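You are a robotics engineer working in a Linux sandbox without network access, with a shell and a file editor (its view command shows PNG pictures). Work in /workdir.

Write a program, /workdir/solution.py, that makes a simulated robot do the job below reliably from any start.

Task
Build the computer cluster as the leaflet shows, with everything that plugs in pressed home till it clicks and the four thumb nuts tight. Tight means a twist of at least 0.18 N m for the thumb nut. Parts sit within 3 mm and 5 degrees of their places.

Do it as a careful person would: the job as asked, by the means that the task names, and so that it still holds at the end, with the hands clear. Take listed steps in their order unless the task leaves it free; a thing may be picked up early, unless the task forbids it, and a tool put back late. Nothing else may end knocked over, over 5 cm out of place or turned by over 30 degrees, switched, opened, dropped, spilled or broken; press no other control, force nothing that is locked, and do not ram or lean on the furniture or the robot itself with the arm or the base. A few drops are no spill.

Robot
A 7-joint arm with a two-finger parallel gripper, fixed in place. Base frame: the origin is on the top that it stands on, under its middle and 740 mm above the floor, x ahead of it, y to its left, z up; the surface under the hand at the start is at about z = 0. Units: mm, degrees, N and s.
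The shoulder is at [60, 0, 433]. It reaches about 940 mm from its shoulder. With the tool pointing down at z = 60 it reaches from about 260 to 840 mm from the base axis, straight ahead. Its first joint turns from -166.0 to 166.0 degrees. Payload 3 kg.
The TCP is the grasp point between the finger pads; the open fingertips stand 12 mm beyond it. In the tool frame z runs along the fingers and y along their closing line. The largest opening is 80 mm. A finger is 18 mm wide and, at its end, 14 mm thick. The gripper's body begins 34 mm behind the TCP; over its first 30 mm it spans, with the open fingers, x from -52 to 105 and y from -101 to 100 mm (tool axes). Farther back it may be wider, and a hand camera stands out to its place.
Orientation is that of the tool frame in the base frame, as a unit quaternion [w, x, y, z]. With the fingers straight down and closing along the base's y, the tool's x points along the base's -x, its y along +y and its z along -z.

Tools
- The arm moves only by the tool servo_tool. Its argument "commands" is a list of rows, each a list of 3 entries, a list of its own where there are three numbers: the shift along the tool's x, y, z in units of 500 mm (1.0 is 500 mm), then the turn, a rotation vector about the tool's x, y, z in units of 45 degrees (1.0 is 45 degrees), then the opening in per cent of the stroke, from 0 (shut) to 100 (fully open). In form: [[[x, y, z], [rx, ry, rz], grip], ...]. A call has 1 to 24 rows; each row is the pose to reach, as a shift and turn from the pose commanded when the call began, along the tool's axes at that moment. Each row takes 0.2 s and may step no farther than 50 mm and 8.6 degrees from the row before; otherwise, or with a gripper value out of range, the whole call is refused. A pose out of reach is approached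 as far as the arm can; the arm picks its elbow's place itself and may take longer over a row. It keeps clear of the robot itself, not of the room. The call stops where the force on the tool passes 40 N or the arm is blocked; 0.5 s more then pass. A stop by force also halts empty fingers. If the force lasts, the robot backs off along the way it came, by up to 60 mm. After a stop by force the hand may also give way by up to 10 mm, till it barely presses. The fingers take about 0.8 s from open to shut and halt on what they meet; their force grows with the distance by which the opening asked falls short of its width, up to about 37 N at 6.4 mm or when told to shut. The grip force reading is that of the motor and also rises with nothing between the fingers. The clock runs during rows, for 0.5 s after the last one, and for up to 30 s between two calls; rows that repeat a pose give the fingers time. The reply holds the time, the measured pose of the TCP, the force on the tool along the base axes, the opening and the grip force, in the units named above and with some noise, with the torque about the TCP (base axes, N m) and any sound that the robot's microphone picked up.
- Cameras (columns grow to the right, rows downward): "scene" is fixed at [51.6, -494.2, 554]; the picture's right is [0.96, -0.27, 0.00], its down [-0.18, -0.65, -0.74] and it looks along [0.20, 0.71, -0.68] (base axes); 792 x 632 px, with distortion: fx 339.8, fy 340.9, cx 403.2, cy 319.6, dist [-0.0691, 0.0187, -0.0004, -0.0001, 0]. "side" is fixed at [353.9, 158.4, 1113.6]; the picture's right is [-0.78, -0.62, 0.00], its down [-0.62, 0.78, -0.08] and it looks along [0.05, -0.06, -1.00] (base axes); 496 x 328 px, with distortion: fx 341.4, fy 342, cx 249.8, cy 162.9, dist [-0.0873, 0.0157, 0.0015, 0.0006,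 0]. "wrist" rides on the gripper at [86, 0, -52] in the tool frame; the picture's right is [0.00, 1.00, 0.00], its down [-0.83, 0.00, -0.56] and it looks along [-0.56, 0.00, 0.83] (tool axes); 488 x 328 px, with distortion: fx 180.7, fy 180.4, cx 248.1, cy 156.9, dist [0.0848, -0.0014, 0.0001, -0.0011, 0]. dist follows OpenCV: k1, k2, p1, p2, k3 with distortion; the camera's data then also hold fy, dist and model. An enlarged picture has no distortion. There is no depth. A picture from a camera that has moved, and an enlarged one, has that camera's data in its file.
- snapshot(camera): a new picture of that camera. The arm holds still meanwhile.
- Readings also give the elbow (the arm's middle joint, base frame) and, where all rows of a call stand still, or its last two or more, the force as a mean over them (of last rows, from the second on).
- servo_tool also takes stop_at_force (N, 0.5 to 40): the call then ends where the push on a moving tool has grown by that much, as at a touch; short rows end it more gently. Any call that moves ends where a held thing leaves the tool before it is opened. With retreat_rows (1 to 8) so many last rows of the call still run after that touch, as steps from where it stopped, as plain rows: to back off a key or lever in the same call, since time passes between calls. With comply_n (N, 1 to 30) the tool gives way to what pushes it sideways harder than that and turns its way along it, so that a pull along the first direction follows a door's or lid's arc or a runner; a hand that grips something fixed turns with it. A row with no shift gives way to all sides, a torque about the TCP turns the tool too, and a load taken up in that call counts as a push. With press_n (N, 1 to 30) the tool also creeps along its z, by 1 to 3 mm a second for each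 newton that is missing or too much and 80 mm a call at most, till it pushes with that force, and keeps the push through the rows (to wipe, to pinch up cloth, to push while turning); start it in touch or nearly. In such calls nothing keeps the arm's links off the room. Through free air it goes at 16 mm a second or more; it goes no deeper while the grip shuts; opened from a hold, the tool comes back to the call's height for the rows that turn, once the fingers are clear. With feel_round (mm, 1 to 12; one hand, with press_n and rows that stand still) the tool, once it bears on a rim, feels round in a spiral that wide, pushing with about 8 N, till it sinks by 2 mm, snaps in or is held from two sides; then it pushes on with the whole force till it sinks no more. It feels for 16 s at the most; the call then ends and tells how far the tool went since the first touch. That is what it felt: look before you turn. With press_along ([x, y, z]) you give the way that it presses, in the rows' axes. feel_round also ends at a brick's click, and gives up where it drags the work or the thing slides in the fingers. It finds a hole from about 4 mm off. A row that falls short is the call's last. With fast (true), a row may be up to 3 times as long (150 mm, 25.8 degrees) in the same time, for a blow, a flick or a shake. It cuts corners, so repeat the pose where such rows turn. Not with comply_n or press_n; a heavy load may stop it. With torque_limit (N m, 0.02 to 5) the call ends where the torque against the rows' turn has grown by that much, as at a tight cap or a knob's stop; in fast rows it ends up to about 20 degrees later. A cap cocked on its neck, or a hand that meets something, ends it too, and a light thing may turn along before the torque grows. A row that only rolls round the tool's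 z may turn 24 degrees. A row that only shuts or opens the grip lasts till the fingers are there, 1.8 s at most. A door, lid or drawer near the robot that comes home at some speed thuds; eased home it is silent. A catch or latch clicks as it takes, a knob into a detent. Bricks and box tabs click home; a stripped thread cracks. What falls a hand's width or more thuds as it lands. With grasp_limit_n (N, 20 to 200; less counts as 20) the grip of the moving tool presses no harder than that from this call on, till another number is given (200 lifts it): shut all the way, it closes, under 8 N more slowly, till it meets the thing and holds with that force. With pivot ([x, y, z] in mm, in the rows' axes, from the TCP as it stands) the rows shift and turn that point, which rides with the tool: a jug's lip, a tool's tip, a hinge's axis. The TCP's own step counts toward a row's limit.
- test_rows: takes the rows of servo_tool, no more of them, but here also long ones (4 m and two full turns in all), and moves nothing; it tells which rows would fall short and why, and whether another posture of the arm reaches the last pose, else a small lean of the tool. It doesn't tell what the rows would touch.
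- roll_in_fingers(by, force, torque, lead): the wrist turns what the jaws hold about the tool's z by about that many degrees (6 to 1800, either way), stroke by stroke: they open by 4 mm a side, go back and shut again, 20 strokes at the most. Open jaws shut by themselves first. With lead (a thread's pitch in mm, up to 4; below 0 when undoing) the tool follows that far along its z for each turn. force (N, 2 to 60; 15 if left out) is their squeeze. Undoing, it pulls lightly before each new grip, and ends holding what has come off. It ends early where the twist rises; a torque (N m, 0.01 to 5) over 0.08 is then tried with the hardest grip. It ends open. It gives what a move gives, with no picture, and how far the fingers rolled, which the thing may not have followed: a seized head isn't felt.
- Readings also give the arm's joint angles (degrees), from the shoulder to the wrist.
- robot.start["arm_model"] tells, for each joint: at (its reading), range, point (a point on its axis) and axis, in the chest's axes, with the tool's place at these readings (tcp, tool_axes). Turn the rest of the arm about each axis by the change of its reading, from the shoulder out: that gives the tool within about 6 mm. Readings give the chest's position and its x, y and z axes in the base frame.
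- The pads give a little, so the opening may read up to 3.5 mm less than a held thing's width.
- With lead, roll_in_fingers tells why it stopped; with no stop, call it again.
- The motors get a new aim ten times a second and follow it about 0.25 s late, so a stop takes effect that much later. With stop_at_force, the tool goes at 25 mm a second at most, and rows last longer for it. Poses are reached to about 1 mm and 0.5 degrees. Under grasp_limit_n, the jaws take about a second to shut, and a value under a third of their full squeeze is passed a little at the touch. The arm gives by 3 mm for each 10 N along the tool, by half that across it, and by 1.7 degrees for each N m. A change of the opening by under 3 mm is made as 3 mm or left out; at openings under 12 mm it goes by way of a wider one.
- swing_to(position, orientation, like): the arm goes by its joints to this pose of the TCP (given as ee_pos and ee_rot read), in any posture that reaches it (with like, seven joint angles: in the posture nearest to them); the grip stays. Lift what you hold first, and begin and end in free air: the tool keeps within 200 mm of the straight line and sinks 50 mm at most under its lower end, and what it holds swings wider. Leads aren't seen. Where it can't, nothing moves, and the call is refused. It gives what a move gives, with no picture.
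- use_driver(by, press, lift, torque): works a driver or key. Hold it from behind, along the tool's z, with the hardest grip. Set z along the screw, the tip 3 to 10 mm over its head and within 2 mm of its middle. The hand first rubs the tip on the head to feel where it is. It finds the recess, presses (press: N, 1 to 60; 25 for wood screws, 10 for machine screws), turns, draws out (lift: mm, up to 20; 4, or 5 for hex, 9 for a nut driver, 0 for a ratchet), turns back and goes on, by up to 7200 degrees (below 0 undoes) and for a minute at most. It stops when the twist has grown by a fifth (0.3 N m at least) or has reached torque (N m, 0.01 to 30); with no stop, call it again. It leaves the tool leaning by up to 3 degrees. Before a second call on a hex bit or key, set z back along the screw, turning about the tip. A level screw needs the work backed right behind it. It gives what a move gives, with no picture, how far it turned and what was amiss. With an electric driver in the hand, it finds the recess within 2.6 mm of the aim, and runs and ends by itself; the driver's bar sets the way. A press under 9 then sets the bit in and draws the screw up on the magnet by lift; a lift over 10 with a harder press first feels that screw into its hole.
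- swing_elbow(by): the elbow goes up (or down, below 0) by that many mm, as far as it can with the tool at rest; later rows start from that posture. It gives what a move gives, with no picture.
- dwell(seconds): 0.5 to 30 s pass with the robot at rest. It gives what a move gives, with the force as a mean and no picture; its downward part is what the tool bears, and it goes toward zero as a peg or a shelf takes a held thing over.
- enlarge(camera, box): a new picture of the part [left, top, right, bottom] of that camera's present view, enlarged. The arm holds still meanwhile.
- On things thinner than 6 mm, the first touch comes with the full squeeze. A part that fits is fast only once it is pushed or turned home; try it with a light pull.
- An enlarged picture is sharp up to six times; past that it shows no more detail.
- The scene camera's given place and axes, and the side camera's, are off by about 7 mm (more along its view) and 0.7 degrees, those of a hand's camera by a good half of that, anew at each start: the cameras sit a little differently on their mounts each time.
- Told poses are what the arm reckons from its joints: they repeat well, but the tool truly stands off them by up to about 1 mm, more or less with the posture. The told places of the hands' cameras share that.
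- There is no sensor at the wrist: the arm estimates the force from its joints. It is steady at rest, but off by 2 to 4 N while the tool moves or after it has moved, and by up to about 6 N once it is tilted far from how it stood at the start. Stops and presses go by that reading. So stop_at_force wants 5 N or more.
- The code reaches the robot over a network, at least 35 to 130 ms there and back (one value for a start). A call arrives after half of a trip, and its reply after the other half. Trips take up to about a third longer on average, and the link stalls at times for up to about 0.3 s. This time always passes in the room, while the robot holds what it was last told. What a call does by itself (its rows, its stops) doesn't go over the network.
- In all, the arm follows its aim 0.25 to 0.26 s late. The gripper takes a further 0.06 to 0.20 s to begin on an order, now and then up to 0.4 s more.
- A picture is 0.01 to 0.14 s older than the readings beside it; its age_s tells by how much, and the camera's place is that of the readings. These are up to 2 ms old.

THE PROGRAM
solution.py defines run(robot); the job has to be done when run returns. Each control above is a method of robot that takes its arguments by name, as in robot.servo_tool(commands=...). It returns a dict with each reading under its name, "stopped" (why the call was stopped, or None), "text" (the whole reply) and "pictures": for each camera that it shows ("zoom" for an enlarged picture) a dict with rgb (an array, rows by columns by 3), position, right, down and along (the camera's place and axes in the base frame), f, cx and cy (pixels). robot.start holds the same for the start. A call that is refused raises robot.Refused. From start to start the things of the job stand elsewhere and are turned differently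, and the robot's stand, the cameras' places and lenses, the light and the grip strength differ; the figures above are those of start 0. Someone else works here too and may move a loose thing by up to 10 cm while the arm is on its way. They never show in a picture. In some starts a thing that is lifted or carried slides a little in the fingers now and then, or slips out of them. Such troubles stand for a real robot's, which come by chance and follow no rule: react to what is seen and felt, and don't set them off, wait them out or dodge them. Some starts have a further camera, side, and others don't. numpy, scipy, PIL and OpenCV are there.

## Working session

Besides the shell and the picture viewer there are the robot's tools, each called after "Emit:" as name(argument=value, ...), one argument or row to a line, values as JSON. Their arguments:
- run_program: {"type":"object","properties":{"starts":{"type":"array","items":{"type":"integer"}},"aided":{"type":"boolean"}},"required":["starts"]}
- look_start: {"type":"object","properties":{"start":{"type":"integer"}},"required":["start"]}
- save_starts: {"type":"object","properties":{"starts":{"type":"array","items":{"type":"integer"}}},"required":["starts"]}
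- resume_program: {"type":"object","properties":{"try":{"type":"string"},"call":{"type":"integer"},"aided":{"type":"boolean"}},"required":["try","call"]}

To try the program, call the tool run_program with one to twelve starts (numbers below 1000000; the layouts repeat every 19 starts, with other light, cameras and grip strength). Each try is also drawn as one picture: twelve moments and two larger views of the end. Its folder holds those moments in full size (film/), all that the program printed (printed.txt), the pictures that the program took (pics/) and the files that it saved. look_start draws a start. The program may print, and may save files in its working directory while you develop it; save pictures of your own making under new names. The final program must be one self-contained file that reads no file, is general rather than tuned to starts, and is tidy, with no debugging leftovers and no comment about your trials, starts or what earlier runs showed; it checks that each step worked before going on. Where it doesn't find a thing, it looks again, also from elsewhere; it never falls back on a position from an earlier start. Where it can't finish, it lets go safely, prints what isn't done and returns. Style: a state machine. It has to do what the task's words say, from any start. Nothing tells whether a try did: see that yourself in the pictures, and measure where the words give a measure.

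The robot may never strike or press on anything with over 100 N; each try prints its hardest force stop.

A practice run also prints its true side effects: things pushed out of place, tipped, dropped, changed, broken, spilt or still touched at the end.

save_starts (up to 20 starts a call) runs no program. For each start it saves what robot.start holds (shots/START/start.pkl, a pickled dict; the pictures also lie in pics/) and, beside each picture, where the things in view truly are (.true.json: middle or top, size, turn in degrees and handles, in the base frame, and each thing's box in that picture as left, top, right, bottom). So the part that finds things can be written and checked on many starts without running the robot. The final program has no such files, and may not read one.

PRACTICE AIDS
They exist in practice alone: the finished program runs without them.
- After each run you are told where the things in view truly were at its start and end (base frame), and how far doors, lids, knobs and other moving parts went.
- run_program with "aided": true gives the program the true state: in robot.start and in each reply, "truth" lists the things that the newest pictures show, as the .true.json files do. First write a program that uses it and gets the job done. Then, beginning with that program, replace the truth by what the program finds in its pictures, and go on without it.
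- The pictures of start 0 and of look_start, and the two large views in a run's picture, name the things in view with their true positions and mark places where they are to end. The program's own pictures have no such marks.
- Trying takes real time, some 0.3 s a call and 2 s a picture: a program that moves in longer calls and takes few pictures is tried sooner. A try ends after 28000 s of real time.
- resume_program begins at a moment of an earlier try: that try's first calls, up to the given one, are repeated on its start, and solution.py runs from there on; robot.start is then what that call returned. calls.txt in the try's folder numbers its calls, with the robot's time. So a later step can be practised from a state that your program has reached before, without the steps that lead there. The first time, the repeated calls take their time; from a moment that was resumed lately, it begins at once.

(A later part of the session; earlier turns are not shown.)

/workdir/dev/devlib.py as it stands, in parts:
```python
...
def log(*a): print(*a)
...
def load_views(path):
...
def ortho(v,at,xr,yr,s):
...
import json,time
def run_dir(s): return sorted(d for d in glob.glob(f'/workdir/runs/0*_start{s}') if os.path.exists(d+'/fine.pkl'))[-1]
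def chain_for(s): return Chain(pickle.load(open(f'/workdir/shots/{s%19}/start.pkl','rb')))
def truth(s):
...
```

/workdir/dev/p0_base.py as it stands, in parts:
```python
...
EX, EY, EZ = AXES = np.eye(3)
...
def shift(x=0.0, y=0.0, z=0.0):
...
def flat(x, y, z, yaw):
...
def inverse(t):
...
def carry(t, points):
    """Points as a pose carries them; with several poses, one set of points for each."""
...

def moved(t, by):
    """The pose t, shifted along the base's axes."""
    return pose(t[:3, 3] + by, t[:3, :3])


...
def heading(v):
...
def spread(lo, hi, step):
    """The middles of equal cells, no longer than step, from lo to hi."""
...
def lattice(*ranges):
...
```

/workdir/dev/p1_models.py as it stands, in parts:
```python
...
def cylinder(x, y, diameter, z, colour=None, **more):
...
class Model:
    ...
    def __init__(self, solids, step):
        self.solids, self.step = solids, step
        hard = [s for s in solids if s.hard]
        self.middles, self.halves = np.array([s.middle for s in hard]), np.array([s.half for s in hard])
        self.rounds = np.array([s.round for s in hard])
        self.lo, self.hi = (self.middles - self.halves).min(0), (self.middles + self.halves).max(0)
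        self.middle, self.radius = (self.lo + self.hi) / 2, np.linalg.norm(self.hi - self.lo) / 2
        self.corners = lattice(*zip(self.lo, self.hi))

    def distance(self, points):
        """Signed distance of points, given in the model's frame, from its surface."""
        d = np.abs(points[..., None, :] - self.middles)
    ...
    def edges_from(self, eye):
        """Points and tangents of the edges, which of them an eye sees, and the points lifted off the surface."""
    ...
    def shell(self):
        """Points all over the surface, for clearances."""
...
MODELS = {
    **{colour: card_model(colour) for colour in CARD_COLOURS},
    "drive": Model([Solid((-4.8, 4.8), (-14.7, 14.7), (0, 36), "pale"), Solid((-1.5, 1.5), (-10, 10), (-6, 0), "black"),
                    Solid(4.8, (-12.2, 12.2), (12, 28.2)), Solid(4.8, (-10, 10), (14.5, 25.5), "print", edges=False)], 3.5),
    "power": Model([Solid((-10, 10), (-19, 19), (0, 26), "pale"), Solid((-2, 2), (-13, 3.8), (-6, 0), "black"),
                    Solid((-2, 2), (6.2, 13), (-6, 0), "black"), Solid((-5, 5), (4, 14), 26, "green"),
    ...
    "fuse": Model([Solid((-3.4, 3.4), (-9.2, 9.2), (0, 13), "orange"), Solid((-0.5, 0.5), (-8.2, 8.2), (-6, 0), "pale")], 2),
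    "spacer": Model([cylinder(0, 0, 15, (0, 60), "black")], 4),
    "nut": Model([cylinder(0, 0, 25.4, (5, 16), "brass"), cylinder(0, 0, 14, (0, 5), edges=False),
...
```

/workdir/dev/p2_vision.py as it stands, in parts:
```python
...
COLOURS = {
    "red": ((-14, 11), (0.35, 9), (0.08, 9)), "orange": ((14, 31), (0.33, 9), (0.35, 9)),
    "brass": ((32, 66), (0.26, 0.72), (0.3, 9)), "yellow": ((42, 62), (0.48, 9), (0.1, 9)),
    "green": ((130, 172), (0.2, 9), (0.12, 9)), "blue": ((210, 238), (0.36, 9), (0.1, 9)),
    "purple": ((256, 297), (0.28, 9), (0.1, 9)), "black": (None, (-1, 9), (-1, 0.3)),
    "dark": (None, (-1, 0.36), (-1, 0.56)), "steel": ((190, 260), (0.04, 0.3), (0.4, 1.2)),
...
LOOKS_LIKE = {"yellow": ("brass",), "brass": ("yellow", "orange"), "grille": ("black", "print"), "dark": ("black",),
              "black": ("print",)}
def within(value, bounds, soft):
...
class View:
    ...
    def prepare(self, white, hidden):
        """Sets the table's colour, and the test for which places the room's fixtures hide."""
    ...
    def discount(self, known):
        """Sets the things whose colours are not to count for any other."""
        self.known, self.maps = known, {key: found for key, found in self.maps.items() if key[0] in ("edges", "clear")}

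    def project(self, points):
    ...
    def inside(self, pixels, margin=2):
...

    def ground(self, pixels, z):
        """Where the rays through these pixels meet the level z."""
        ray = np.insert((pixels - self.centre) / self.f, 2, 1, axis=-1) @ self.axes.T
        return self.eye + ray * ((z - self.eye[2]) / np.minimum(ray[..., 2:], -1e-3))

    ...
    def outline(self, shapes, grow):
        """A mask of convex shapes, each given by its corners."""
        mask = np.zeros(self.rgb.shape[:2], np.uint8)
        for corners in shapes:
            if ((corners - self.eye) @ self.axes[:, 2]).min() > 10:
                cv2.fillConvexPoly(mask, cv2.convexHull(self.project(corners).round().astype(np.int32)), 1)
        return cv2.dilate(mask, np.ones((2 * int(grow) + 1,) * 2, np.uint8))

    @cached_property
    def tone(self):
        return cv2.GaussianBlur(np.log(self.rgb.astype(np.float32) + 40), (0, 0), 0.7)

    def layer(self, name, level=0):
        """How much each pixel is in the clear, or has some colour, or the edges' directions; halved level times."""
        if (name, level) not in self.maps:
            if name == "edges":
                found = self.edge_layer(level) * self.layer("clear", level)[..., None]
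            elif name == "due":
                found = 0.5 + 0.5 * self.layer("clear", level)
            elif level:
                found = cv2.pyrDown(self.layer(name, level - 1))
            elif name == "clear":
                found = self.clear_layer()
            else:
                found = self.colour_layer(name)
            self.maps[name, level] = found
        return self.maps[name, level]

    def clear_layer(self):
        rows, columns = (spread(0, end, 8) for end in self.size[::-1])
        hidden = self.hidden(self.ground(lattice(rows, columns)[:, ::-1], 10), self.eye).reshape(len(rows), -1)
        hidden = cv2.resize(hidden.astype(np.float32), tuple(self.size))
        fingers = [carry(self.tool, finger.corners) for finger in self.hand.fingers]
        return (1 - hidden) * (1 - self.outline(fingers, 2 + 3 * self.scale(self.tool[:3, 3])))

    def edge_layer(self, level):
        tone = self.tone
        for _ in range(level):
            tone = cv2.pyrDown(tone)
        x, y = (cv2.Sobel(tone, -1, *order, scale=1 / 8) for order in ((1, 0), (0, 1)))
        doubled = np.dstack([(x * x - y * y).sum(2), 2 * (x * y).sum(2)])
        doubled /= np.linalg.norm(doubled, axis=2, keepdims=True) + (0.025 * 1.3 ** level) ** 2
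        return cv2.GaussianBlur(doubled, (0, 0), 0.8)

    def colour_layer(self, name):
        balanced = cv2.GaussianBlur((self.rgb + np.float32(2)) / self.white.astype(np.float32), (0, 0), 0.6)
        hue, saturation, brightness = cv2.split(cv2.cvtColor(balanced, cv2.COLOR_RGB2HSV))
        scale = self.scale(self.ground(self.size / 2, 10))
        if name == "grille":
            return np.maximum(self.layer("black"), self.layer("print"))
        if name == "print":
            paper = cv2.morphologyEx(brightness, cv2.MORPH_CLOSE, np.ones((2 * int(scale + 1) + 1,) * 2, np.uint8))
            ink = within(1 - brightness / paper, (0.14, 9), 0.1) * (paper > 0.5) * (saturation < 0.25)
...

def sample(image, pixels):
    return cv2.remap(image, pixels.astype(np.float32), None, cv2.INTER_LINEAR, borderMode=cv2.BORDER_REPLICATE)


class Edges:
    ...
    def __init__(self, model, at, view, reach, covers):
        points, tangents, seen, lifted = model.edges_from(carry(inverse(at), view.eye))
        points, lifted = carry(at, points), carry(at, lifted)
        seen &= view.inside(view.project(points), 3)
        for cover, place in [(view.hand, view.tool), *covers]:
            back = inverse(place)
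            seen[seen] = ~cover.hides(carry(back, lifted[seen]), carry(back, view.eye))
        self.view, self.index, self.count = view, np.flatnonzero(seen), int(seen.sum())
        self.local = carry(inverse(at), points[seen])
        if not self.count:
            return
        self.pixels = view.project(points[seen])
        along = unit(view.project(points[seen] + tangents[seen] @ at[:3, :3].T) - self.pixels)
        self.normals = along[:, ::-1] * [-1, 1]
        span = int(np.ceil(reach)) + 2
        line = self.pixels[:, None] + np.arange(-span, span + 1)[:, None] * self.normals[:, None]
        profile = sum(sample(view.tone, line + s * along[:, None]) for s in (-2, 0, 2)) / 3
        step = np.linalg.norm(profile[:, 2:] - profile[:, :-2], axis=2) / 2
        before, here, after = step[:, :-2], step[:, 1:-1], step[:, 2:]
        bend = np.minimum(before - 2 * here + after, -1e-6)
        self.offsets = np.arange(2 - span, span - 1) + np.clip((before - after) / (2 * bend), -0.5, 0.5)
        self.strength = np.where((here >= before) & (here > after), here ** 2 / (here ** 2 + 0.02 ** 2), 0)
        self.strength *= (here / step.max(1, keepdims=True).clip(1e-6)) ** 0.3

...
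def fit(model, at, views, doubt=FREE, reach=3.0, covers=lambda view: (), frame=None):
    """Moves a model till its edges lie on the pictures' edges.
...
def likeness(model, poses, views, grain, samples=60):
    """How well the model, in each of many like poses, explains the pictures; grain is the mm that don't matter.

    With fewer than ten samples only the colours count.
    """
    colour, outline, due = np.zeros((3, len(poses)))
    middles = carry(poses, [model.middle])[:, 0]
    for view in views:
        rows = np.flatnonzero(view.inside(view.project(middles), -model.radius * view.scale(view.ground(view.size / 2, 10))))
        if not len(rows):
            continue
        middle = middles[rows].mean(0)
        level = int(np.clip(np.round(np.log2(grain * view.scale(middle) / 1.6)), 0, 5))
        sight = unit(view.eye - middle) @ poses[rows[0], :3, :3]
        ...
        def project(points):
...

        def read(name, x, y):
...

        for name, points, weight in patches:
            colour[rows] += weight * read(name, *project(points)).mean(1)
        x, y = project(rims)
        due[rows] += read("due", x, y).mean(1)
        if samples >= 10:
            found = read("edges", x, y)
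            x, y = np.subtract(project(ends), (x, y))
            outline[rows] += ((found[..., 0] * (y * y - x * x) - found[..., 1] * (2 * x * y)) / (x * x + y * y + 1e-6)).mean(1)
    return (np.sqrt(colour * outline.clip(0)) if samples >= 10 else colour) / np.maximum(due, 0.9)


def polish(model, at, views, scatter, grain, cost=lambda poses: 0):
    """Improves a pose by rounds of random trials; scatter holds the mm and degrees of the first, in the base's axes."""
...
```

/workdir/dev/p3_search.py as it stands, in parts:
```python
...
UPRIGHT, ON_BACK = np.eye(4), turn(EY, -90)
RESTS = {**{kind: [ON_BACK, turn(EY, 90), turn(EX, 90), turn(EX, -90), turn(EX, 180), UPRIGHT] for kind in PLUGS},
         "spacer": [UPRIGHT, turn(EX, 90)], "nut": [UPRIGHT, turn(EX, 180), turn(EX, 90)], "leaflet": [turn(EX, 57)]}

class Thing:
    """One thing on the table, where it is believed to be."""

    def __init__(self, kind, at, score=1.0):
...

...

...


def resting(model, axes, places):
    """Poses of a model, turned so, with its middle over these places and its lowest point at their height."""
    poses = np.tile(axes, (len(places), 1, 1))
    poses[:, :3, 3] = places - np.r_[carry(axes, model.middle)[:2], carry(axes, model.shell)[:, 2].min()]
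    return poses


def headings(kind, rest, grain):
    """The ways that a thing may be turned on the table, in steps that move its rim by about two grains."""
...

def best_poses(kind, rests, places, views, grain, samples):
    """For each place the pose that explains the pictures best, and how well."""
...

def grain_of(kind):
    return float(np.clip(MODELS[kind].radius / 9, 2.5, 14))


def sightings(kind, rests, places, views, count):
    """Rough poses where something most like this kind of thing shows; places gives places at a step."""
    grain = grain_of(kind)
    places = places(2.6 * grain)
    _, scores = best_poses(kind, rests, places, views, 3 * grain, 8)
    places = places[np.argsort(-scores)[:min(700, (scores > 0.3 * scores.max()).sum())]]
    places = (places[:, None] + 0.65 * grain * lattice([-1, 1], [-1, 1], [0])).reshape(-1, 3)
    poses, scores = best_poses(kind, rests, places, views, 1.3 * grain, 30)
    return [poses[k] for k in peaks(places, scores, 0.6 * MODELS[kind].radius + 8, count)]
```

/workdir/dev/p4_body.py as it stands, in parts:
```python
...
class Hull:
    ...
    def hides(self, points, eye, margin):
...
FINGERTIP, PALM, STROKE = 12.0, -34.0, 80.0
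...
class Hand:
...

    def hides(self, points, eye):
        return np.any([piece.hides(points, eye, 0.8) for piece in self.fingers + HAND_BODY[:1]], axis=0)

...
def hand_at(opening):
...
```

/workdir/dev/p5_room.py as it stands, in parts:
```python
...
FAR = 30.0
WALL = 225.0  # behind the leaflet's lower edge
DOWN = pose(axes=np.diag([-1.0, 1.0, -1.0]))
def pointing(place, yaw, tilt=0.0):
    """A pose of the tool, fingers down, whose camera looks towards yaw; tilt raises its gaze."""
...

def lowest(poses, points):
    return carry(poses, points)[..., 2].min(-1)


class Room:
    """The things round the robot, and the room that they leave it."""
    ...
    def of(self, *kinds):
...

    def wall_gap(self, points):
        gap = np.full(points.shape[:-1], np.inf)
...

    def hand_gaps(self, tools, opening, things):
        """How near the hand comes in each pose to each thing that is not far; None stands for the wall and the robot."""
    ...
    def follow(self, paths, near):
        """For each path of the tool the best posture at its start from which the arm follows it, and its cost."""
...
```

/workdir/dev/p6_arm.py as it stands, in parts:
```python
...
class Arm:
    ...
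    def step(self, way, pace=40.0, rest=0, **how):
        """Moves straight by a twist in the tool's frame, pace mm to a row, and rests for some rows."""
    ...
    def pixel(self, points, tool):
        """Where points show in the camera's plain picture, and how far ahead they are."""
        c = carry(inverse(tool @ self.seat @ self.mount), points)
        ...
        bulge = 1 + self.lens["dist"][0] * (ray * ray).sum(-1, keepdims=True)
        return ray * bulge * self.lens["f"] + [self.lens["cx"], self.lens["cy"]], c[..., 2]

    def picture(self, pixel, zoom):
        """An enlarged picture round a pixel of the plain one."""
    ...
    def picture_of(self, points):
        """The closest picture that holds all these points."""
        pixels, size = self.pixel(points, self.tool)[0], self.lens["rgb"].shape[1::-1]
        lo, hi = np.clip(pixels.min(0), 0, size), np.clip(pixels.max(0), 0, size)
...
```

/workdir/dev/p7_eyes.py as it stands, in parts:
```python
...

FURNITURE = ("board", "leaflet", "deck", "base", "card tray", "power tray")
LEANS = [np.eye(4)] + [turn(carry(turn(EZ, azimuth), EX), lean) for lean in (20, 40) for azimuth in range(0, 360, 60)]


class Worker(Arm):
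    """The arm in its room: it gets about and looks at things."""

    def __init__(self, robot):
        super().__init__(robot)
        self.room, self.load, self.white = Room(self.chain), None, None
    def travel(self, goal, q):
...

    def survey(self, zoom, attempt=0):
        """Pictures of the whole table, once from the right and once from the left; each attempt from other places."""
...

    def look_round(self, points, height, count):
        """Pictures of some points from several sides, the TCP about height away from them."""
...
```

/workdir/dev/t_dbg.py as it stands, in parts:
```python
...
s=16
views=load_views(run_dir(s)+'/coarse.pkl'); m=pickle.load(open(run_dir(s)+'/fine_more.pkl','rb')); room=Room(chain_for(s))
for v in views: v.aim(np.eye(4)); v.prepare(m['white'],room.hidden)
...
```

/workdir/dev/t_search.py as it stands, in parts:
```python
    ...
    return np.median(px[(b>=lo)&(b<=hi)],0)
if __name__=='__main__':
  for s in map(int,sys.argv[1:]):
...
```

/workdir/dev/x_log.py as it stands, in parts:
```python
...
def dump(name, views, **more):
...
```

View /tmp/a.png

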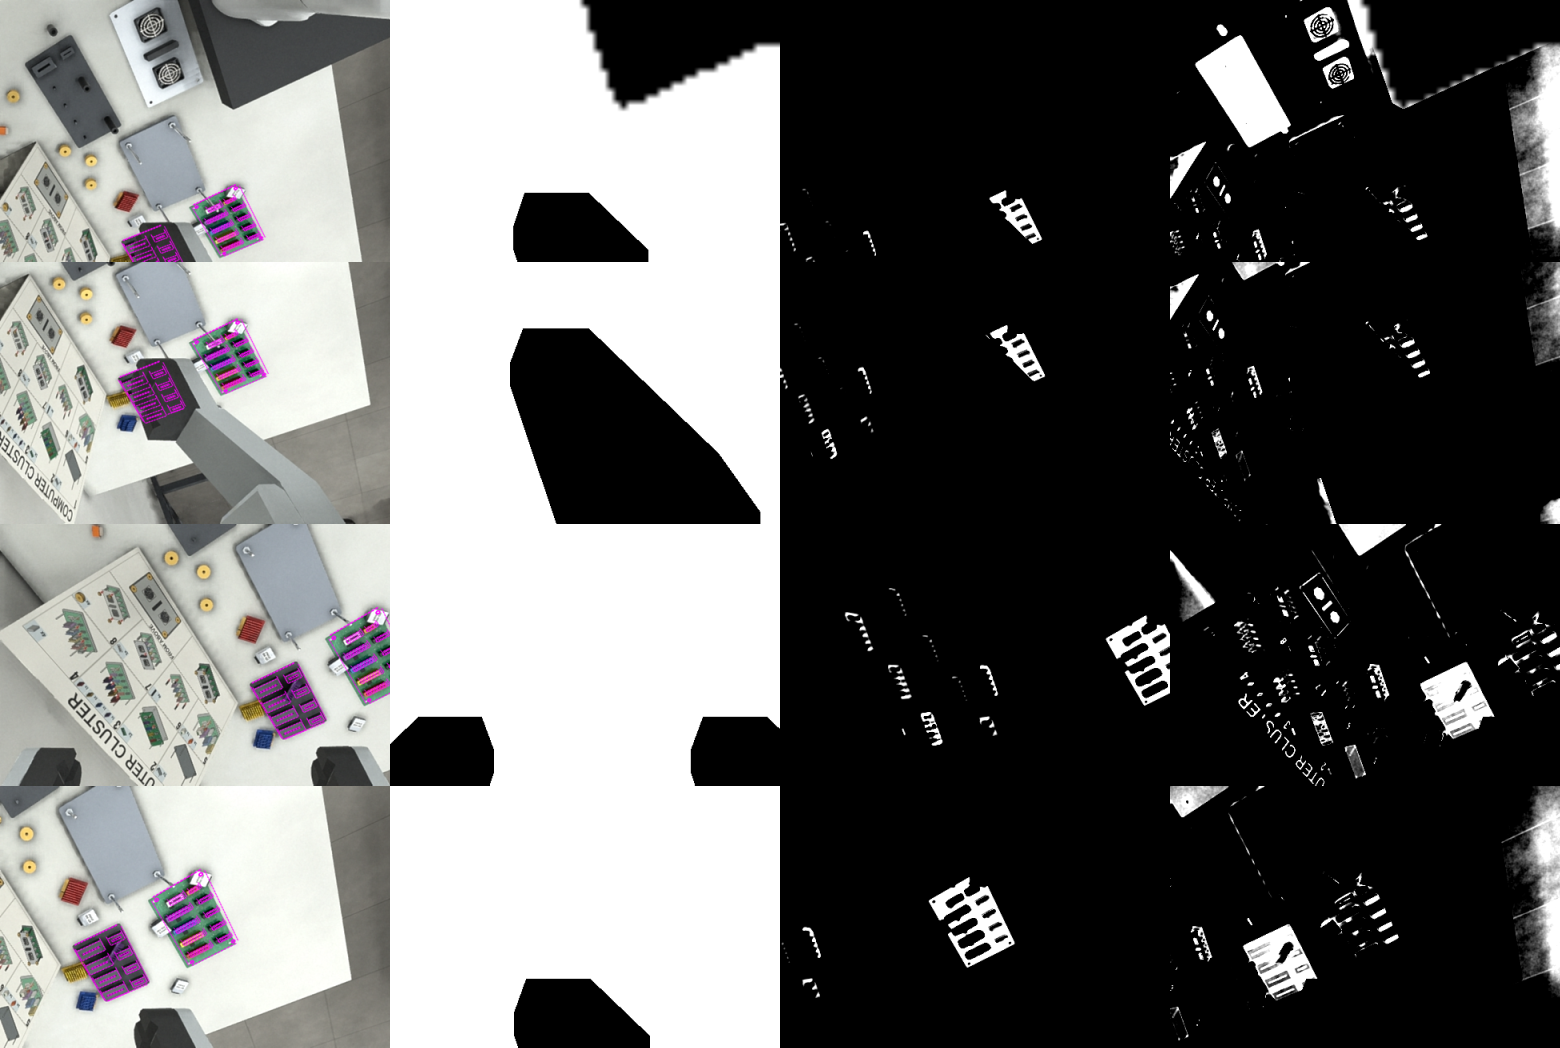

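```bash
cd /workdir/dev && python3 - <<'EOF'
s=open('p3_search.py').read()
a=s.index('def best_poses')
s=s[:a]+'''def grain_of(kind):
    return float(np.clip(MODELS[kind].radius / 9, 2.2, 12))


def tried(kind, rests, places, views, grain, samples):
    """A pose for each rest, heading and place, and how well each explains the pictures."""
    model = MODELS[kind]
    poses = [resting(model, axes, places) for rest in rests for axes in headings(kind, rest, grain)]
    return np.array(poses), np.array([likeness(model, like, views, grain, samples) for like in poses])


def peaks(marks, scores, gap, count):
    """The best few of some points or poses, of which no two have all their marks within gap."""
    left, found = np.argsort(-scores)[:min(3000, (scores > 0).sum())], []
    while len(found) < count and len(left):
        found.append(left[0])
        left = left[np.linalg.norm(marks[left] - marks[left[0]], axis=-1).max(-1) > gap]
    return found


def sightings(kind, rests, places, views, count):
    """The places where something most like this kind of thing shows; places gives places at a step."""
    grain = grain_of(kind)
    places = places(2.6 * grain)
    scores = np.max([likeness(MODELS[kind], resting(MODELS[kind], axes, places), views, 3 * grain, 8)
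                     for rest in rests for axes in headings(kind, rest, 5 * grain)], axis=0)
    places = places[np.argsort(-scores)[:min(600, (scores > 0.2 * scores.max()).sum())]]
    places = (places[:, None] + 0.65 * grain * lattice([-1, 1], [-1, 1], [0])).reshape(-1, 3)
    if not len(places):
        return []
    scores = tried(kind, rests, places, views, 1.3 * grain, 30)[1].max(0)
    return places[peaks(places[:, None], scores, 0.6 * MODELS[kind].radius + 6, count)]


def oddness(kind, poses):
    """How unlikely poses are for a thing at rest: sunk into the table, high up, or tilted."""
    foot = lowest(poses, MODELS[kind].shell[::3])
    lean = np.degrees(np.arccos((poses[:, 2, :3] @ np.array([rest[2, :3] for rest in rests_of(kind)]).T).max(1).clip(-1, 1)))
    return 0.02 * np.maximum(-foot - 1, 0) + 0.001 * np.abs(foot) + 0.001 * lean


def recognise(kind, place, views, spread_by=1.0):
    """The thing of this kind that best explains what shows round a place."""
    model, grain, small = MODELS[kind], grain_of(kind), kind not in FURNITURE
    views = [view for view in views if view.shows(place, 1.5 * model.radius)]
    steps = np.arange(-2, 3) * grain * spread_by
    places = place * [1, 1, 0] + lattice(steps, steps, [0, 7, 14, 21] if small else [0])
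    scatter = (grain, grain, 4, 9, 9, 7) if small else (grain, grain, 0.01, 0.01, 0.01, 400 / model.radius)
    best = Thing(kind, shift(*place), 0.0)
    for rests in (rests_of(kind)[:1], rests_of(kind)[1:]):
        if best.score > SURE or not rests:
            break
        poses, scores = tried(kind, rests, places, views, grain, 40)
        poses, scores = poses.reshape(-1, 4, 4), scores.ravel()
        for k in peaks(carry(poses, model.corners[::7]), scores, 0.6 * model.radius, 4):
            if scores[k] > 0.7 * scores.max():
                at = polish(model, poses[k], views, scatter, 0.8 * grain, lambda trials: oddness(kind, trials))
                score = (likeness(model, at[None], views, 0.45 * grain, 90) - oddness(kind, at[None]))[0]
                best = max(best, Thing(kind, at, score), key=lambda thing: thing.score)
    return best


def hunt(kind, rests, places, views, count):
    """The things most like this kind, the best first."""
    found = [recognise(kind, place, views) for place in sightings(kind, rests, places, views, count)]
    if not found:
        return []
    middles, scores = np.array([[thing.middle] for thing in found]), np.array([thing.score for thing in found])
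    return [found[k] for k in peaks(middles, scores, 0.6 * MODELS[kind].radius, count)]


'''
s=s.replace('''

class Thing:''','''FURNITURE = ("board", "leaflet", "deck", "base", "card tray", "power tray")
SURE = 0.6


def rests_of(kind):
    return RESTS.get(kind, [UPRIGHT])


class Thing:''')
open('p3_search.py','w').write(s)
s=open('p5_room.py').read()
s=s.replace('''def lowest(poses, points):
    return carry(poses, points)[..., 2].min(-1)


''','')
open('p5_room.py','w').write(s)
s=open('p0_base.py').read()
s=s.replace('''def moved(t''','''def lowest(t, points):
    """The height of the lowest of the carried points."""
    return (t[..., 2, :3] @ np.transpose(points)).min(-1) + t[..., 2, 3]


def moved(t''')
open('p0_base.py','w').write(s)
s=open('p3_search.py').read()
s=s.replace("carry(axes, model.shell)[:, 2].min()","lowest(axes, model.shell)")
open('p3_search.py','w').write(s)
s=open('p7_eyes.py').read()
s=s.replace('FURNITURE = ("board", "leaflet", "deck", "base", "card tray", "power tray")\n','')
a=s.index('    def survey'); b=s.index('    def look_round')
s=s[:a]+'''    def survey(self, attempt):
        """Pictures of the whole table, once from the right and once from the left; each attempt from other places."""
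        views, size = [], np.array(self.lens["rgb"].shape[1::-1])
        tiles = lattice(*(spread(0, end, end / TILES) for end in size))
        for side in (-1, 1):
            eye = np.array(STATIONS[attempt % len(STATIONS)]) * [1, side, 1]
            tools = [pointing(0 * EZ, yaw, -10) for yaw in (60 * side, 0, -60 * side)]
            tools = [moved(tool, eye - (tool @ self.seat)[:3, 3]) for tool in tools]
            places = self.room.places(25)
            places = places[~self.room.hidden(places, eye)]
            pixels = np.array([self.pixel(places, tool) for tool in tools])
            aside = np.abs(pixels / size - [0.5, 0.4]).max(-1)
            for tool, row in zip(tools, aside):
                row += hand_at(STROKE).hides(carry(inverse(tool), places), self.seat[:3, 3], 5)
            covered = aside.min(0) > 0.5
            for k, tool in enumerate(tools):
                (q,), (cost,) = self.room.follow([[tool]], self.q)
                if cost == np.inf:
                    continue
                self.travel(tool, q)
                for tile in tiles:
                    seen = (np.abs(pixels[k] - tile) <= size / TILES / 2).all(1) & (aside[k] < 1)
                    if (seen & ~covered & (aside.argmin(0) == k)).sum() > 1:
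                        views.append(self.picture(tile, 0.94 * TILES))
                        covered |= seen
        return views

'''+s[b:]
s=s.replace("LEANS = ","TILES, STATIONS = 5, [(380, 170, 600), (470, 240, 560), (330, 270, 560)]\nLEANS = ")
open('p7_eyes.py','w').write(s)
s=open('p4_body.py').read()
s=s.replace('''    def hides(self, points, eye):
        return np.any([piece.hides(points, eye, 0.8)''','''    def hides(self, points, eye, margin=0.8):
        return np.any([piece.hides(points, eye, margin)''')
open('p4_body.py','w').write(s)
s=open('p6_arm.py').read()
s=s.replace('''"""Where points show in the camera's plain picture, and how far ahead they are."""''','''"""Where points show in the camera's plain picture."""''')
s=s.replace('''[self.lens["cx"], self.lens["cy"]], c[..., 2]''','''[self.lens["cx"], self.lens["cy"]]''').replace("self.pixel(points, self.tool)[0]","self.pixel(points, self.tool)")
open('p6_arm.py','w').write(s)
s=open('p2_vision.py').read()
s=s.replace('''    def ground(self''','''    def shows(self, point, radius):
        return self.inside(self.project(point), -radius * self.scale(point))

    def ground(self''')
s=s.replace('''    @cached_property
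    def tone(self):''','''    def tone(self):''')
s=s.replace("tone = self.tone\n","tone = self.tone()\n")
s=s.replace("profile = sum(sample(view.tone, line + s * along[:, None]) for s in (-2, 0, 2)) / 3","profile = sum(sample(view.layer(\"tone\"), line + s * along[:, None]) for s in (-2, 0, 2)) / 3")
a=s.index('    def tone(self)'); b=s.index('def sample')
s=s[:a]+'''    def layer(self, name, level=0):
        """A map of the picture, halved level times: its tone, its edges' directions, what is in the clear, or a colour."""
        if (name, level) not in self.maps:
            if name == "tone":
                found = cv2.GaussianBlur(np.log(self.reduced(level) + 40), (0, 0), 0.7 if level == 0 else 0.3)
            elif name == "edges":
                found = self.edge_layer(level) * self.layer("clear", level)[..., None]
            elif name == "due":
                found = 0.5 + 0.5 * self.layer("clear", level)
            elif level > 1:
                found = cv2.pyrDown(self.layer(name, level - 1))
            elif name == "clear":
                found = self.clear_layer(level)
            else:
                found = self.colour_layer(name, level) * self.layer("clear", level)
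            self.maps[name, level] = found
        return self.maps[name, level]

    def reduced(self, level):
        rgb = self.rgb
        for _ in range(level):
            rgb = cv2.pyrDown(rgb)
        return np.float32(rgb)

    def clear_layer(self, level):
        rows, columns = (spread(0, end, 10) for end in self.size[::-1])
        hidden = self.hidden(self.ground(lattice(rows, columns)[:, ::-1], 10), self.eye).reshape(len(rows), -1)
        hidden = cv2.resize(np.float32(cv2.dilate(np.uint8(hidden), None)), tuple(self.size))
        fingers = [carry(self.tool, finger.corners) for finger in self.hand.fingers]
        return ((1 - hidden) * (1 - self.outline(fingers, 2 + self.scale(self.tool[:3, 3]))))[::level + 1, ::level + 1].copy()

    def edge_layer(self, level):
        tone = self.layer("tone", level)
        del self.maps["tone", level]
        x, y = (cv2.Sobel(tone, -1, *order, scale=1 / 8) for order in ((1, 0), (0, 1)))
        even, odd = (cv2.transform(product, np.ones((1, 3))) for product in (x * x - y * y, 2 * x * y))
        strength = cv2.magnitude(even, odd) + (0.025 * 1.3 ** level) ** 2
        return cv2.GaussianBlur(cv2.merge([even / strength, odd / strength]), (0, 0), 0.8)

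    def colour_layer(self, name, level):
        if name == "grille":
            return np.maximum(self.layer("black", level), self.layer("print", level))
        scale = self.scale(self.ground(self.size / 2, 10))
        shapes = [carry(thing.at, solid.corners) for thing in self.known if self.shows(thing.middle, thing.model.radius)
                  for solid in thing.model.solids
                  if solid.colour == name or name in LOOKS_LIKE.get(solid.colour, ()) and solid.half[2] > 1.5]
        free = 1 - self.outline(shapes, 1 + scale)[::level + 1, ::level + 1] if shapes else 1
        rgb = self.reduced(0 if name == "print" else level)
        balanced = cv2.transform(rgb, np.c_[np.diag(1 / self.white), 2 / self.white])
        hue, saturation, brightness = cv2.split(cv2.cvtColor(balanced, cv2.COLOR_RGB2HSV))
        if name == "print":
            paper = cv2.morphologyEx(brightness, cv2.MORPH_CLOSE, np.ones((2 * int(scale + 1) + 1,) * 2, np.uint8))
            ink = within(1 - brightness / paper, (0.14, 9), 0.1) * (paper > 0.5) * (saturation < 0.25)
            ink = cv2.GaussianBlur(cv2.pyrDown(ink) if level else ink, (0, 0), 2 * scale / (level + 1))
            return within(ink, (0.17, 9), 0.2) * free
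        hues, saturations, brightnesses = COLOURS[name]
        found = within(saturation, saturations, 0.4 * saturations[0] if hues else 0.1) * within(brightness, brightnesses, 0.1)
        return found * free * (within(hue - 360 * np.float32(hue > 330), hues, 5) if hues else 1)


'''+s[b:]
s=s.replace('''if key[0] in ("edges", "clear")}''','''if key[0] in ("edges", "clear") and key[1]}''')
open('p2_vision.py','w').write(s)
EOF
cat > t_all.py <<'EOF'
from devlib import *
import resource
COUNTS={'board':1,'leaflet':1,'deck':1,'base':1,'card tray':1,'power tray':1,'red':1,'yellow':1,'blue':1,'purple':1,'nut':4,'fuse':1,'power':1,'drive':4,'spacer':4}
def mosaic(views,things,out):
    xr,yr,s=(-20,960),(-620,860),1.0; acc=None
    eye=views[0].eye
    for half in (0,1):
        im=np.zeros((1480,980,3),np.uint8)
        for v in views:
            if (v.eye[1]>0)==half:
                o,ok=ortho(v,shift(z=5),xr,yr,s); im[ok]=o[ok]; e=v.eye
        for t in things:
            p,tn,seen,_=t.model.edges_from(carry(inverse(t.at),e)); P=carry(t.at,p[seen]); G=e+(P-e)*((5-e[2])/(P[:,2:]-e[2]))
            if t.kind!='stand':
                for g in G: cv2.circle(im,(int(g[0]-xr[0]),int(yr[1]-g[1])),0,(255,0,255),-1)
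                if t.kind not in FURNITURE: cv2.putText(im,f'{t.kind[:3]}{t.score*100:.0f}',(int(G[:,0].max()-xr[0]),int(yr[1]-G[:,1].mean())),0,.4,(0,0,255),1)
        acc=im if acc is None else np.hstack([acc,im])
    cv2.imwrite(out,acc)
if __name__=='__main__':
  for s in map(int,sys.argv[1:]):
    views=load_views(run_dir(s)+'/fine.pkl'); m=pickle.load(open(run_dir(s)+'/fine_more.pkl','rb')); room=Room(chain_for(s)); line=f'{s}: '; T=truth(s); t00=time.process_time()
    for kind,n in COUNTS.items():
        for v in views:
            if kind in('board','deck'): v.prepare(m['white'],room.hidden)
            v.discount(room.things)
        t0=time.process_time()
        found=hunt(kind,rests_of(kind)[:2 if kind=='spacer' else 1],room.places,views,2*n+1)
        room.things+=found[:n]; errs=[]
        for t in found[:n]:
            c=[np.linalg.norm(t.middle-x['centre']) for x in T if x['kind']==kind]
            errs.append(f'{t.score*100:.0f}'+(f'!{min(c):.0f}' if c and min(c)>4 else ''))
        line+=f'{kind[:6]}({time.process_time()-t0:.0f}s) '+','.join(errs)+(f'/{found[n].score*100:.0f}' if len(found)>n else '')+' '
    print(line,f'{time.process_time()-t00:.0f}s',resource.getrusage(0).ru_maxrss//1000,'MB',flush=True); mosaic(views,room.things,f'/tmp/m{s}.png')
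    pickle.dump([(t.kind,t.at,t.score) for t in room.things],open(f'/tmp/things{s}.pkl','wb'))
EOF
python3 t_all.py 0 1 & python3 t_all.py 16 13; wait
```

```text
0: board(6s) 66/14 leafle(9s) 56/11 deck(4s) 58/26 base(3s) 51/44 card t(4s) 77/45 power (3s) 77/43 red(2s) 78!4 yellow(6s) 58 blue(3s) 80/52 purple(2s) 60!10 nut(1s) 93,93,88,87/65 fuse(4s) 80!7/34 power(4s) 78/53 drive(9s) 79,76,73,72/71 spacer(2s) 76,71,63,62/52  63s 356 MB
16: board(8s) 61/18 leafle(9s) 49/13 deck(4s) 58/26 base(3s) 59/38 card t(5s) 44/33 power (6s) 34/31 red(3s) 71!4/38 yellow(3s) 58!45/57 blue(2s) 77 purple(3s) 24!115/20 nut(1s) 93,92,90,89/45 fuse(5s) 78/29 power(5s) 75!7/54 drive(9s) 73,65,60,52/50 spacer(3s) 62,56,55!6,50!414/48  69s 341 MB
1: board(7s) 65 leafle(9s) 35/18 deck(3s) 56/28 base(2s) 58/47 card t(3s) 66/42 power (2s) 74/26 red(2s) 68/49 yellow(3s) 52!287/43 blue(1s) 83 purple(2s) 63/40 nut(1s) 90,90,89,88/47 fuse(2s) 83/37 power(4s) 78/52 drive(8s) 74,74,74,63!92/59 spacer(3s) 72,64,56,53/43  53s 463 MB
13: board(6s) 61/15 leafle(8s) 45/16 deck(3s) 53/30 base(2s) 43/39 card t(2s) 76/48 power (2s) 80/31 red(3s) 57!428/51 yellow(2s) 74/49 blue(2s) 66/49 purple(1s) 77!6 nut(1s) 92,91,87,87 fuse(3s) 86/36 power(5s) 64!725/49 drive(9s) 83,69,67!291,64!6/58 spacer(3s) 72,61,58,55!698/48  51s 482 MB
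```

View /tmp/m13.png

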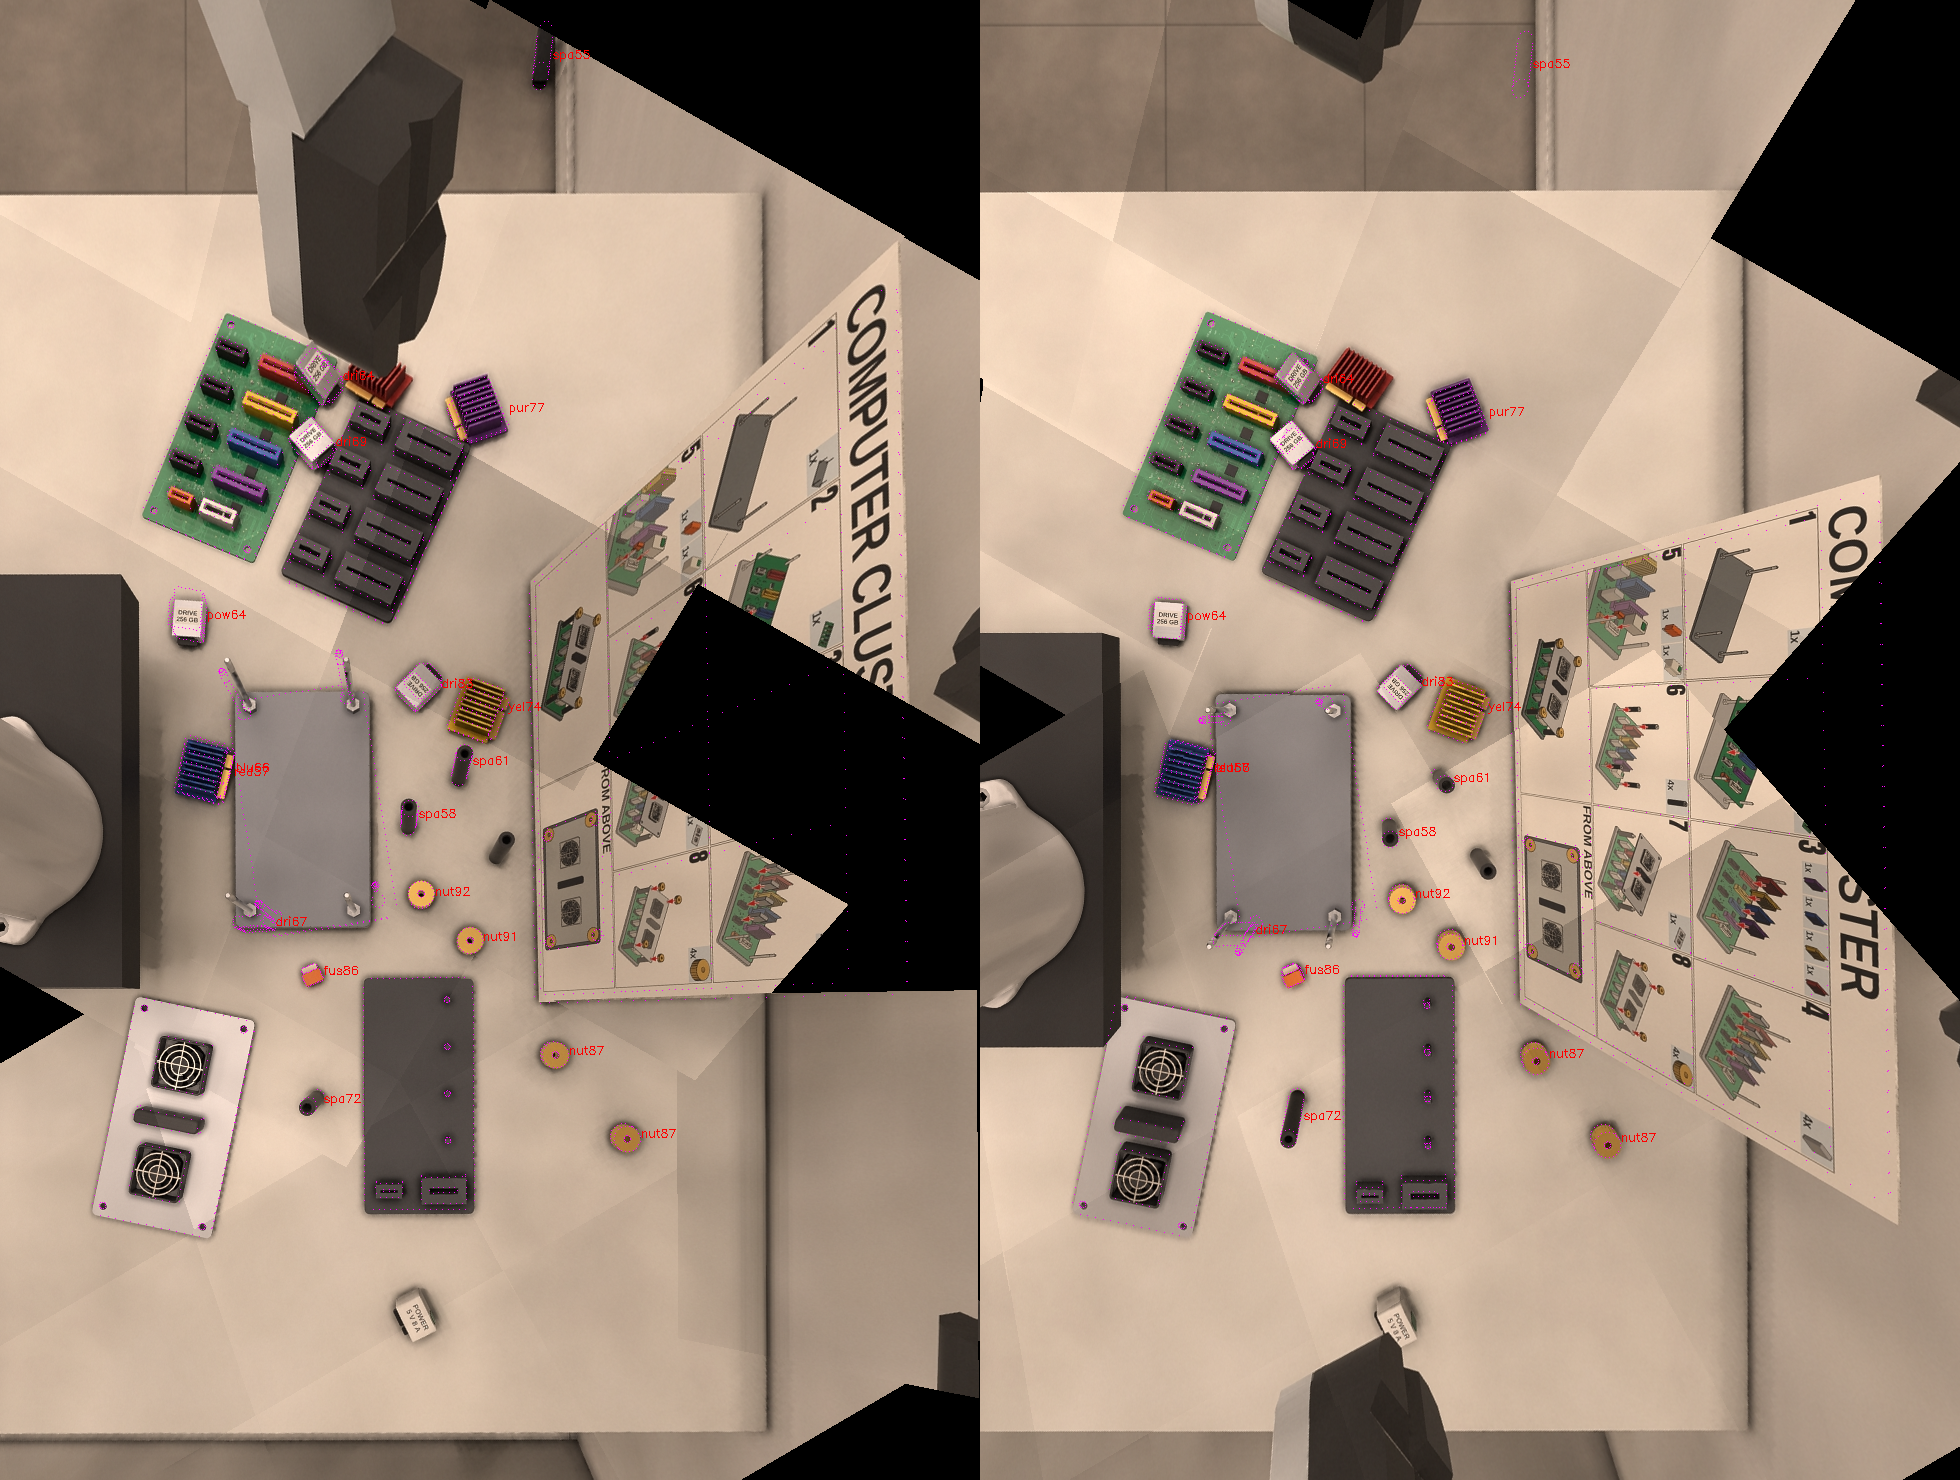

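```bash
cd /workdir/dev && python3 - <<'EOF'
s=open('p2_vision.py').read()
s=s.replace('''    colour, outline, due = np.zeros((3, len(poses)))
''','''    outline, due = np.zeros((2, len(poses)))
    met, weights = np.zeros((2, len(model.colours), len(poses)))
''')
s=s.replace('''        for name, points, weight in patches:
            colour[rows] += weight * read(name, *project(points)).mean(1)
        x, y = project(rims)
        due[rows] += read("due", x, y).mean(1)
''','''        x, y = project(rims)
        share = read("due", x, y).mean(1)
        due[rows] += share
        for name, points, weight in patches:
            met[model.colours.index(name), rows] += weight * read(name, *project(points)).mean(1)
            weights[model.colours.index(name), rows] += weight * share
''')
s=s.replace('''    return (np.sqrt(colour * outline.clip(0)) if samples >= 10 else colour) / np.maximum(due, 0.9)
''','''    shares = np.clip(met / (weights + 1e-3), 0, 1)
    colour = np.exp((weights * np.log(shares + 0.05)).sum(0) / (weights.sum(0) + 1e-3)) - 0.05
    colour = colour.clip(0) * np.minimum(weights.sum(0) / 0.9, 1)
    return np.sqrt(colour * outline.clip(0) / np.maximum(due, 0.9)) if samples >= 10 else colour
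''')
open('p2_vision.py','w').write(s)
s=open('p1_models.py').read()
s=s.replace('''        self.corners = lattice(*zip(self.lo, self.hi))

    def distance''','''        self.corners = lattice(*zip(self.lo, self.hi))
        self.colours = sorted({s.colour for s in solids if s.colour})

    def distance''')
s=s.replace('''cylinder(0, 0, 15, (0, 60), "black")], 4)''','''cylinder(0, 0, 15, (0, 60), "black")], 3)''')
open('p1_models.py','w').write(s)
s=open('p5_room.py').read()
a=s.index('    def wall_gap'); b=s.index('    def hand_gaps')
s=s[:a]+'''    def on_table(self, points):
        """Points in the frame of the table: from the middle of the leaflet's lower edge, y towards the wall."""
        for leaflet in self.of("leaflet"):
            return carry(inverse(flat(*leaflet.at[:2, 3], 0, heading(leaflet.at[:, 0]))), points)
        return 0 * points

    def wall_gap(self, points):
        return WALL - self.on_table(points)[..., 1]

    def places(self, step, margin=0):
        """Places all over the part of the table that the arm can reach."""
        places = lattice(np.arange(-50, 1000, step), np.arange(-900, 900, step), [0.0])
        x, y, _ = self.on_table(places).T
        reach = np.linalg.norm((places - self.chain.shoulder)[:, :2], axis=1)
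        inside = np.minimum(TABLE[0] / 2 - np.abs(x), TABLE[1] / 2 - np.abs(y - WALL + TABLE[1] / 2))
        return places[(inside > margin) & (reach < 900) & (reach > 90)]

'''+s[b:]
s=s.replace("WALL = 225.0  # behind the leaflet's lower edge","TABLE, WALL = (1250.0, 750.0), 230.0  # the leaflet stands in the table's middle, this far from the wall")
open('p5_room.py','w').write(s)
s=open('p3_search.py').read()
a=s.index('def oddness')
s=s[:a]+'''def oddness(kind, poses):
    """How unlikely poses are for a thing at rest: sunk into the table, high up, tilted or turned over."""
    foot = lowest(poses, MODELS[kind].shell[::3])
    leans = np.degrees(np.arccos((poses[:, 2, :3] @ np.array([rest[2, :3] for rest in rests_of(kind)]).T).clip(-1, 1)))
    return 0.02 * np.maximum(-foot - 1, 0) + 0.001 * (np.abs(foot) + leans.min(1) + leans[:, 0].clip(0, 70))


def judged(kind, at, views, others):
    """A thing at the pose near this one that fits the edges, with a score for how well it explains the pictures."""
    model, near = MODELS[kind], [other for other in others if other.distance(carry(at, MODELS[kind].middle)) < 60]
    doubt = (30, 30, 0.3, 0.1, 0.1, 30) if kind in FURNITURE else (30, 30, 30, 8, 8, 30)
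    at, support = fit(model, at, views, doubt, 0.5 * grain_of(kind) + 1, frame=shift(*carry(at, model.middle)))
    sunk = max([0] + [-other.distance(carry(at, model.shell[::3])).min() - 2.5 for other in near])
    colour = likeness(model, at[None], views, 0.4 * grain_of(kind), 90)[0]
    return Thing(kind, at, np.sqrt(colour * support) - oddness(kind, at[None])[0] - 0.02 * sunk)


def recognise(kind, place, views, others):
    """The thing of this kind that best explains what shows round a place."""
    model, grain, small = MODELS[kind], grain_of(kind), kind not in FURNITURE
    views = [view for view in views if view.shows(place, 1.2 * model.radius)]
    places = place * [1, 1, 0] + lattice(*[np.arange(-2, 3) * grain] * 2, [0, 7, 14, 21] if small else [0])
    scatter = (grain, grain, 4, 9, 9, 7) if small else (grain / 2, grain / 2, 0.01, 0.01, 0.01, 400 / model.radius)
    best = Thing(kind, shift(*place), 0.0)
    for rests in (rests_of(kind)[:1], rests_of(kind)[1:]):
        if best.score > SURE or not rests:
            break
        poses, scores = tried(kind, rests, places, views, grain, 40)
        poses, scores = poses.reshape(-1, 4, 4), scores.ravel()
        for k in peaks(carry(poses, model.corners[::7]), scores, 3.5 * grain, 4):
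            if scores[k] > max(0.8 * scores.max(), 0.3 * best.score, 0.08):
                at = polish(model, poses[k], views, scatter, 0.7 * grain, lambda trials: oddness(kind, trials))
                best = max(best, judged(kind, at, views, others), key=lambda thing: thing.score)
    return best


def hunt(kinds, rests, places, views, others, count):
    """The things most like any of some kinds that look alike, the best first."""
    sites = np.reshape([place for kind in kinds for place in sightings(kind, rests_of(kind)[:rests], places, views, count)], (-1, 3))
    sites = sites[peaks(sites[:, None], -np.arange(len(sites)) + 1e3, 12, len(sites))]
    found = [recognise(kind, place, views, others) for place in sites for kind in kinds]
    middles, scores = np.reshape([thing.middle for thing in found], (-1, 1, 3)), np.array([thing.score for thing in found])
    return [found[k] for k in peaks(middles, scores, 0.6 * MODELS[kinds[0]].radius, len(found))]


'''
s=s.replace("SURE = 0.6","SURE = 0.68")
open('p3_search.py','w').write(s)
s=open('t_all.py').read()
s=s.replace("'fuse':1,'power':1,'drive':4,","'fuse':1,'drive':5,")
s=s.replace('''        found=hunt(kind,rests_of(kind)[:2 if kind=='spacer' else 1],room.places,views,2*n+1)
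''','''        found=hunt((kind,'power') if kind=='drive' else (kind,),2 if kind=='spacer' else 1,room.places,views,room.things,n+2)
''').replace("if x['kind']==kind]","if x['kind']==t.kind]").replace("min(c)>4","min(c)>5")
s=s.replace("    print(line,","    rss=resource.getrusage(0).ru_maxrss//1000\n    print(line,")
open('t_all.py','w').write(s)
EOF
python3 t_all.py 0 1 & python3 t_all.py 16 13; wait
```

```text
16: board(4s) 64 leafle(9s) 42/12 deck(2s) 60/28 base(3s) 57/26 card t(3s) 27/27 power (4s) 64/20 red(2s) 64 yellow(2s) 48!7 blue(1s) 71 purple(3s) 39/30 nut(1s) 80,78,76,71 fuse(2s) 73!6 drive(22s) 70!8,60,60,56,52!616/50 spacer(3s) 69,67,64,57/48  64s 358 MB
0: board(4s) 73/17 leafle(9s) 50/14 deck(4s) 64/30 base(3s) 57/32 card t(4s) 82/30 power (4s) 75/30 red(3s) 76/43 yellow(6s) 56 blue(4s) 74/35 purple(5s) 60/56 nut(1s) 88,87,85,79 fuse(2s) 71 drive(15s) 73,72,67,66,64/43 spacer(3s) 78,75,72,70/42  65s 344 MB
1: board(5s) 72/20 leafle(9s) 42/14 deck(2s) 56/31 base(2s) 60/35 card t(4s) 76/25 power (4s) 73/17 red(4s) 72/33 yellow(5s) 36!16/35 blue(3s) 71 purple(3s) 84/24 nut(2s) 84,84,82,79/45 fuse(2s) 76 drive(18s) 71,69,67,63,49!184/42 spacer(2s) 79,73,72,71/33  66s 508 MB
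13: board(4s) 69/14 leafle(12s) 43/14 deck(3s) 57/35 base(4s) 58/21 card t(4s) 82/30 power (5s) 73 red(5s) 56!8/32 yellow(4s) 72!12 blue(4s) 73 purple(3s) 74 nut(1s) 82,80,79,74 fuse(3s) 73 drive(21s) 79,74,72,63,56/52 spacer(2s) 82,75,66,58/47  77s 502 MB
```

```bash
cd /workdir/dev && python3 - <<'EOF'
import cv2,numpy as np
a=cv2.imread('/tmp/m16.png'); b=cv2.imread('/tmp/m1.png')
cv2.imwrite('/tmp/a.png',np.vstack([np.hstack([a[40:520,80:680],a[40:520,1060:1660]]),np.hstack([b[230:710,20:620],b[230:710,1000:1600]])]))
EOF
```

```text
(no output)
```

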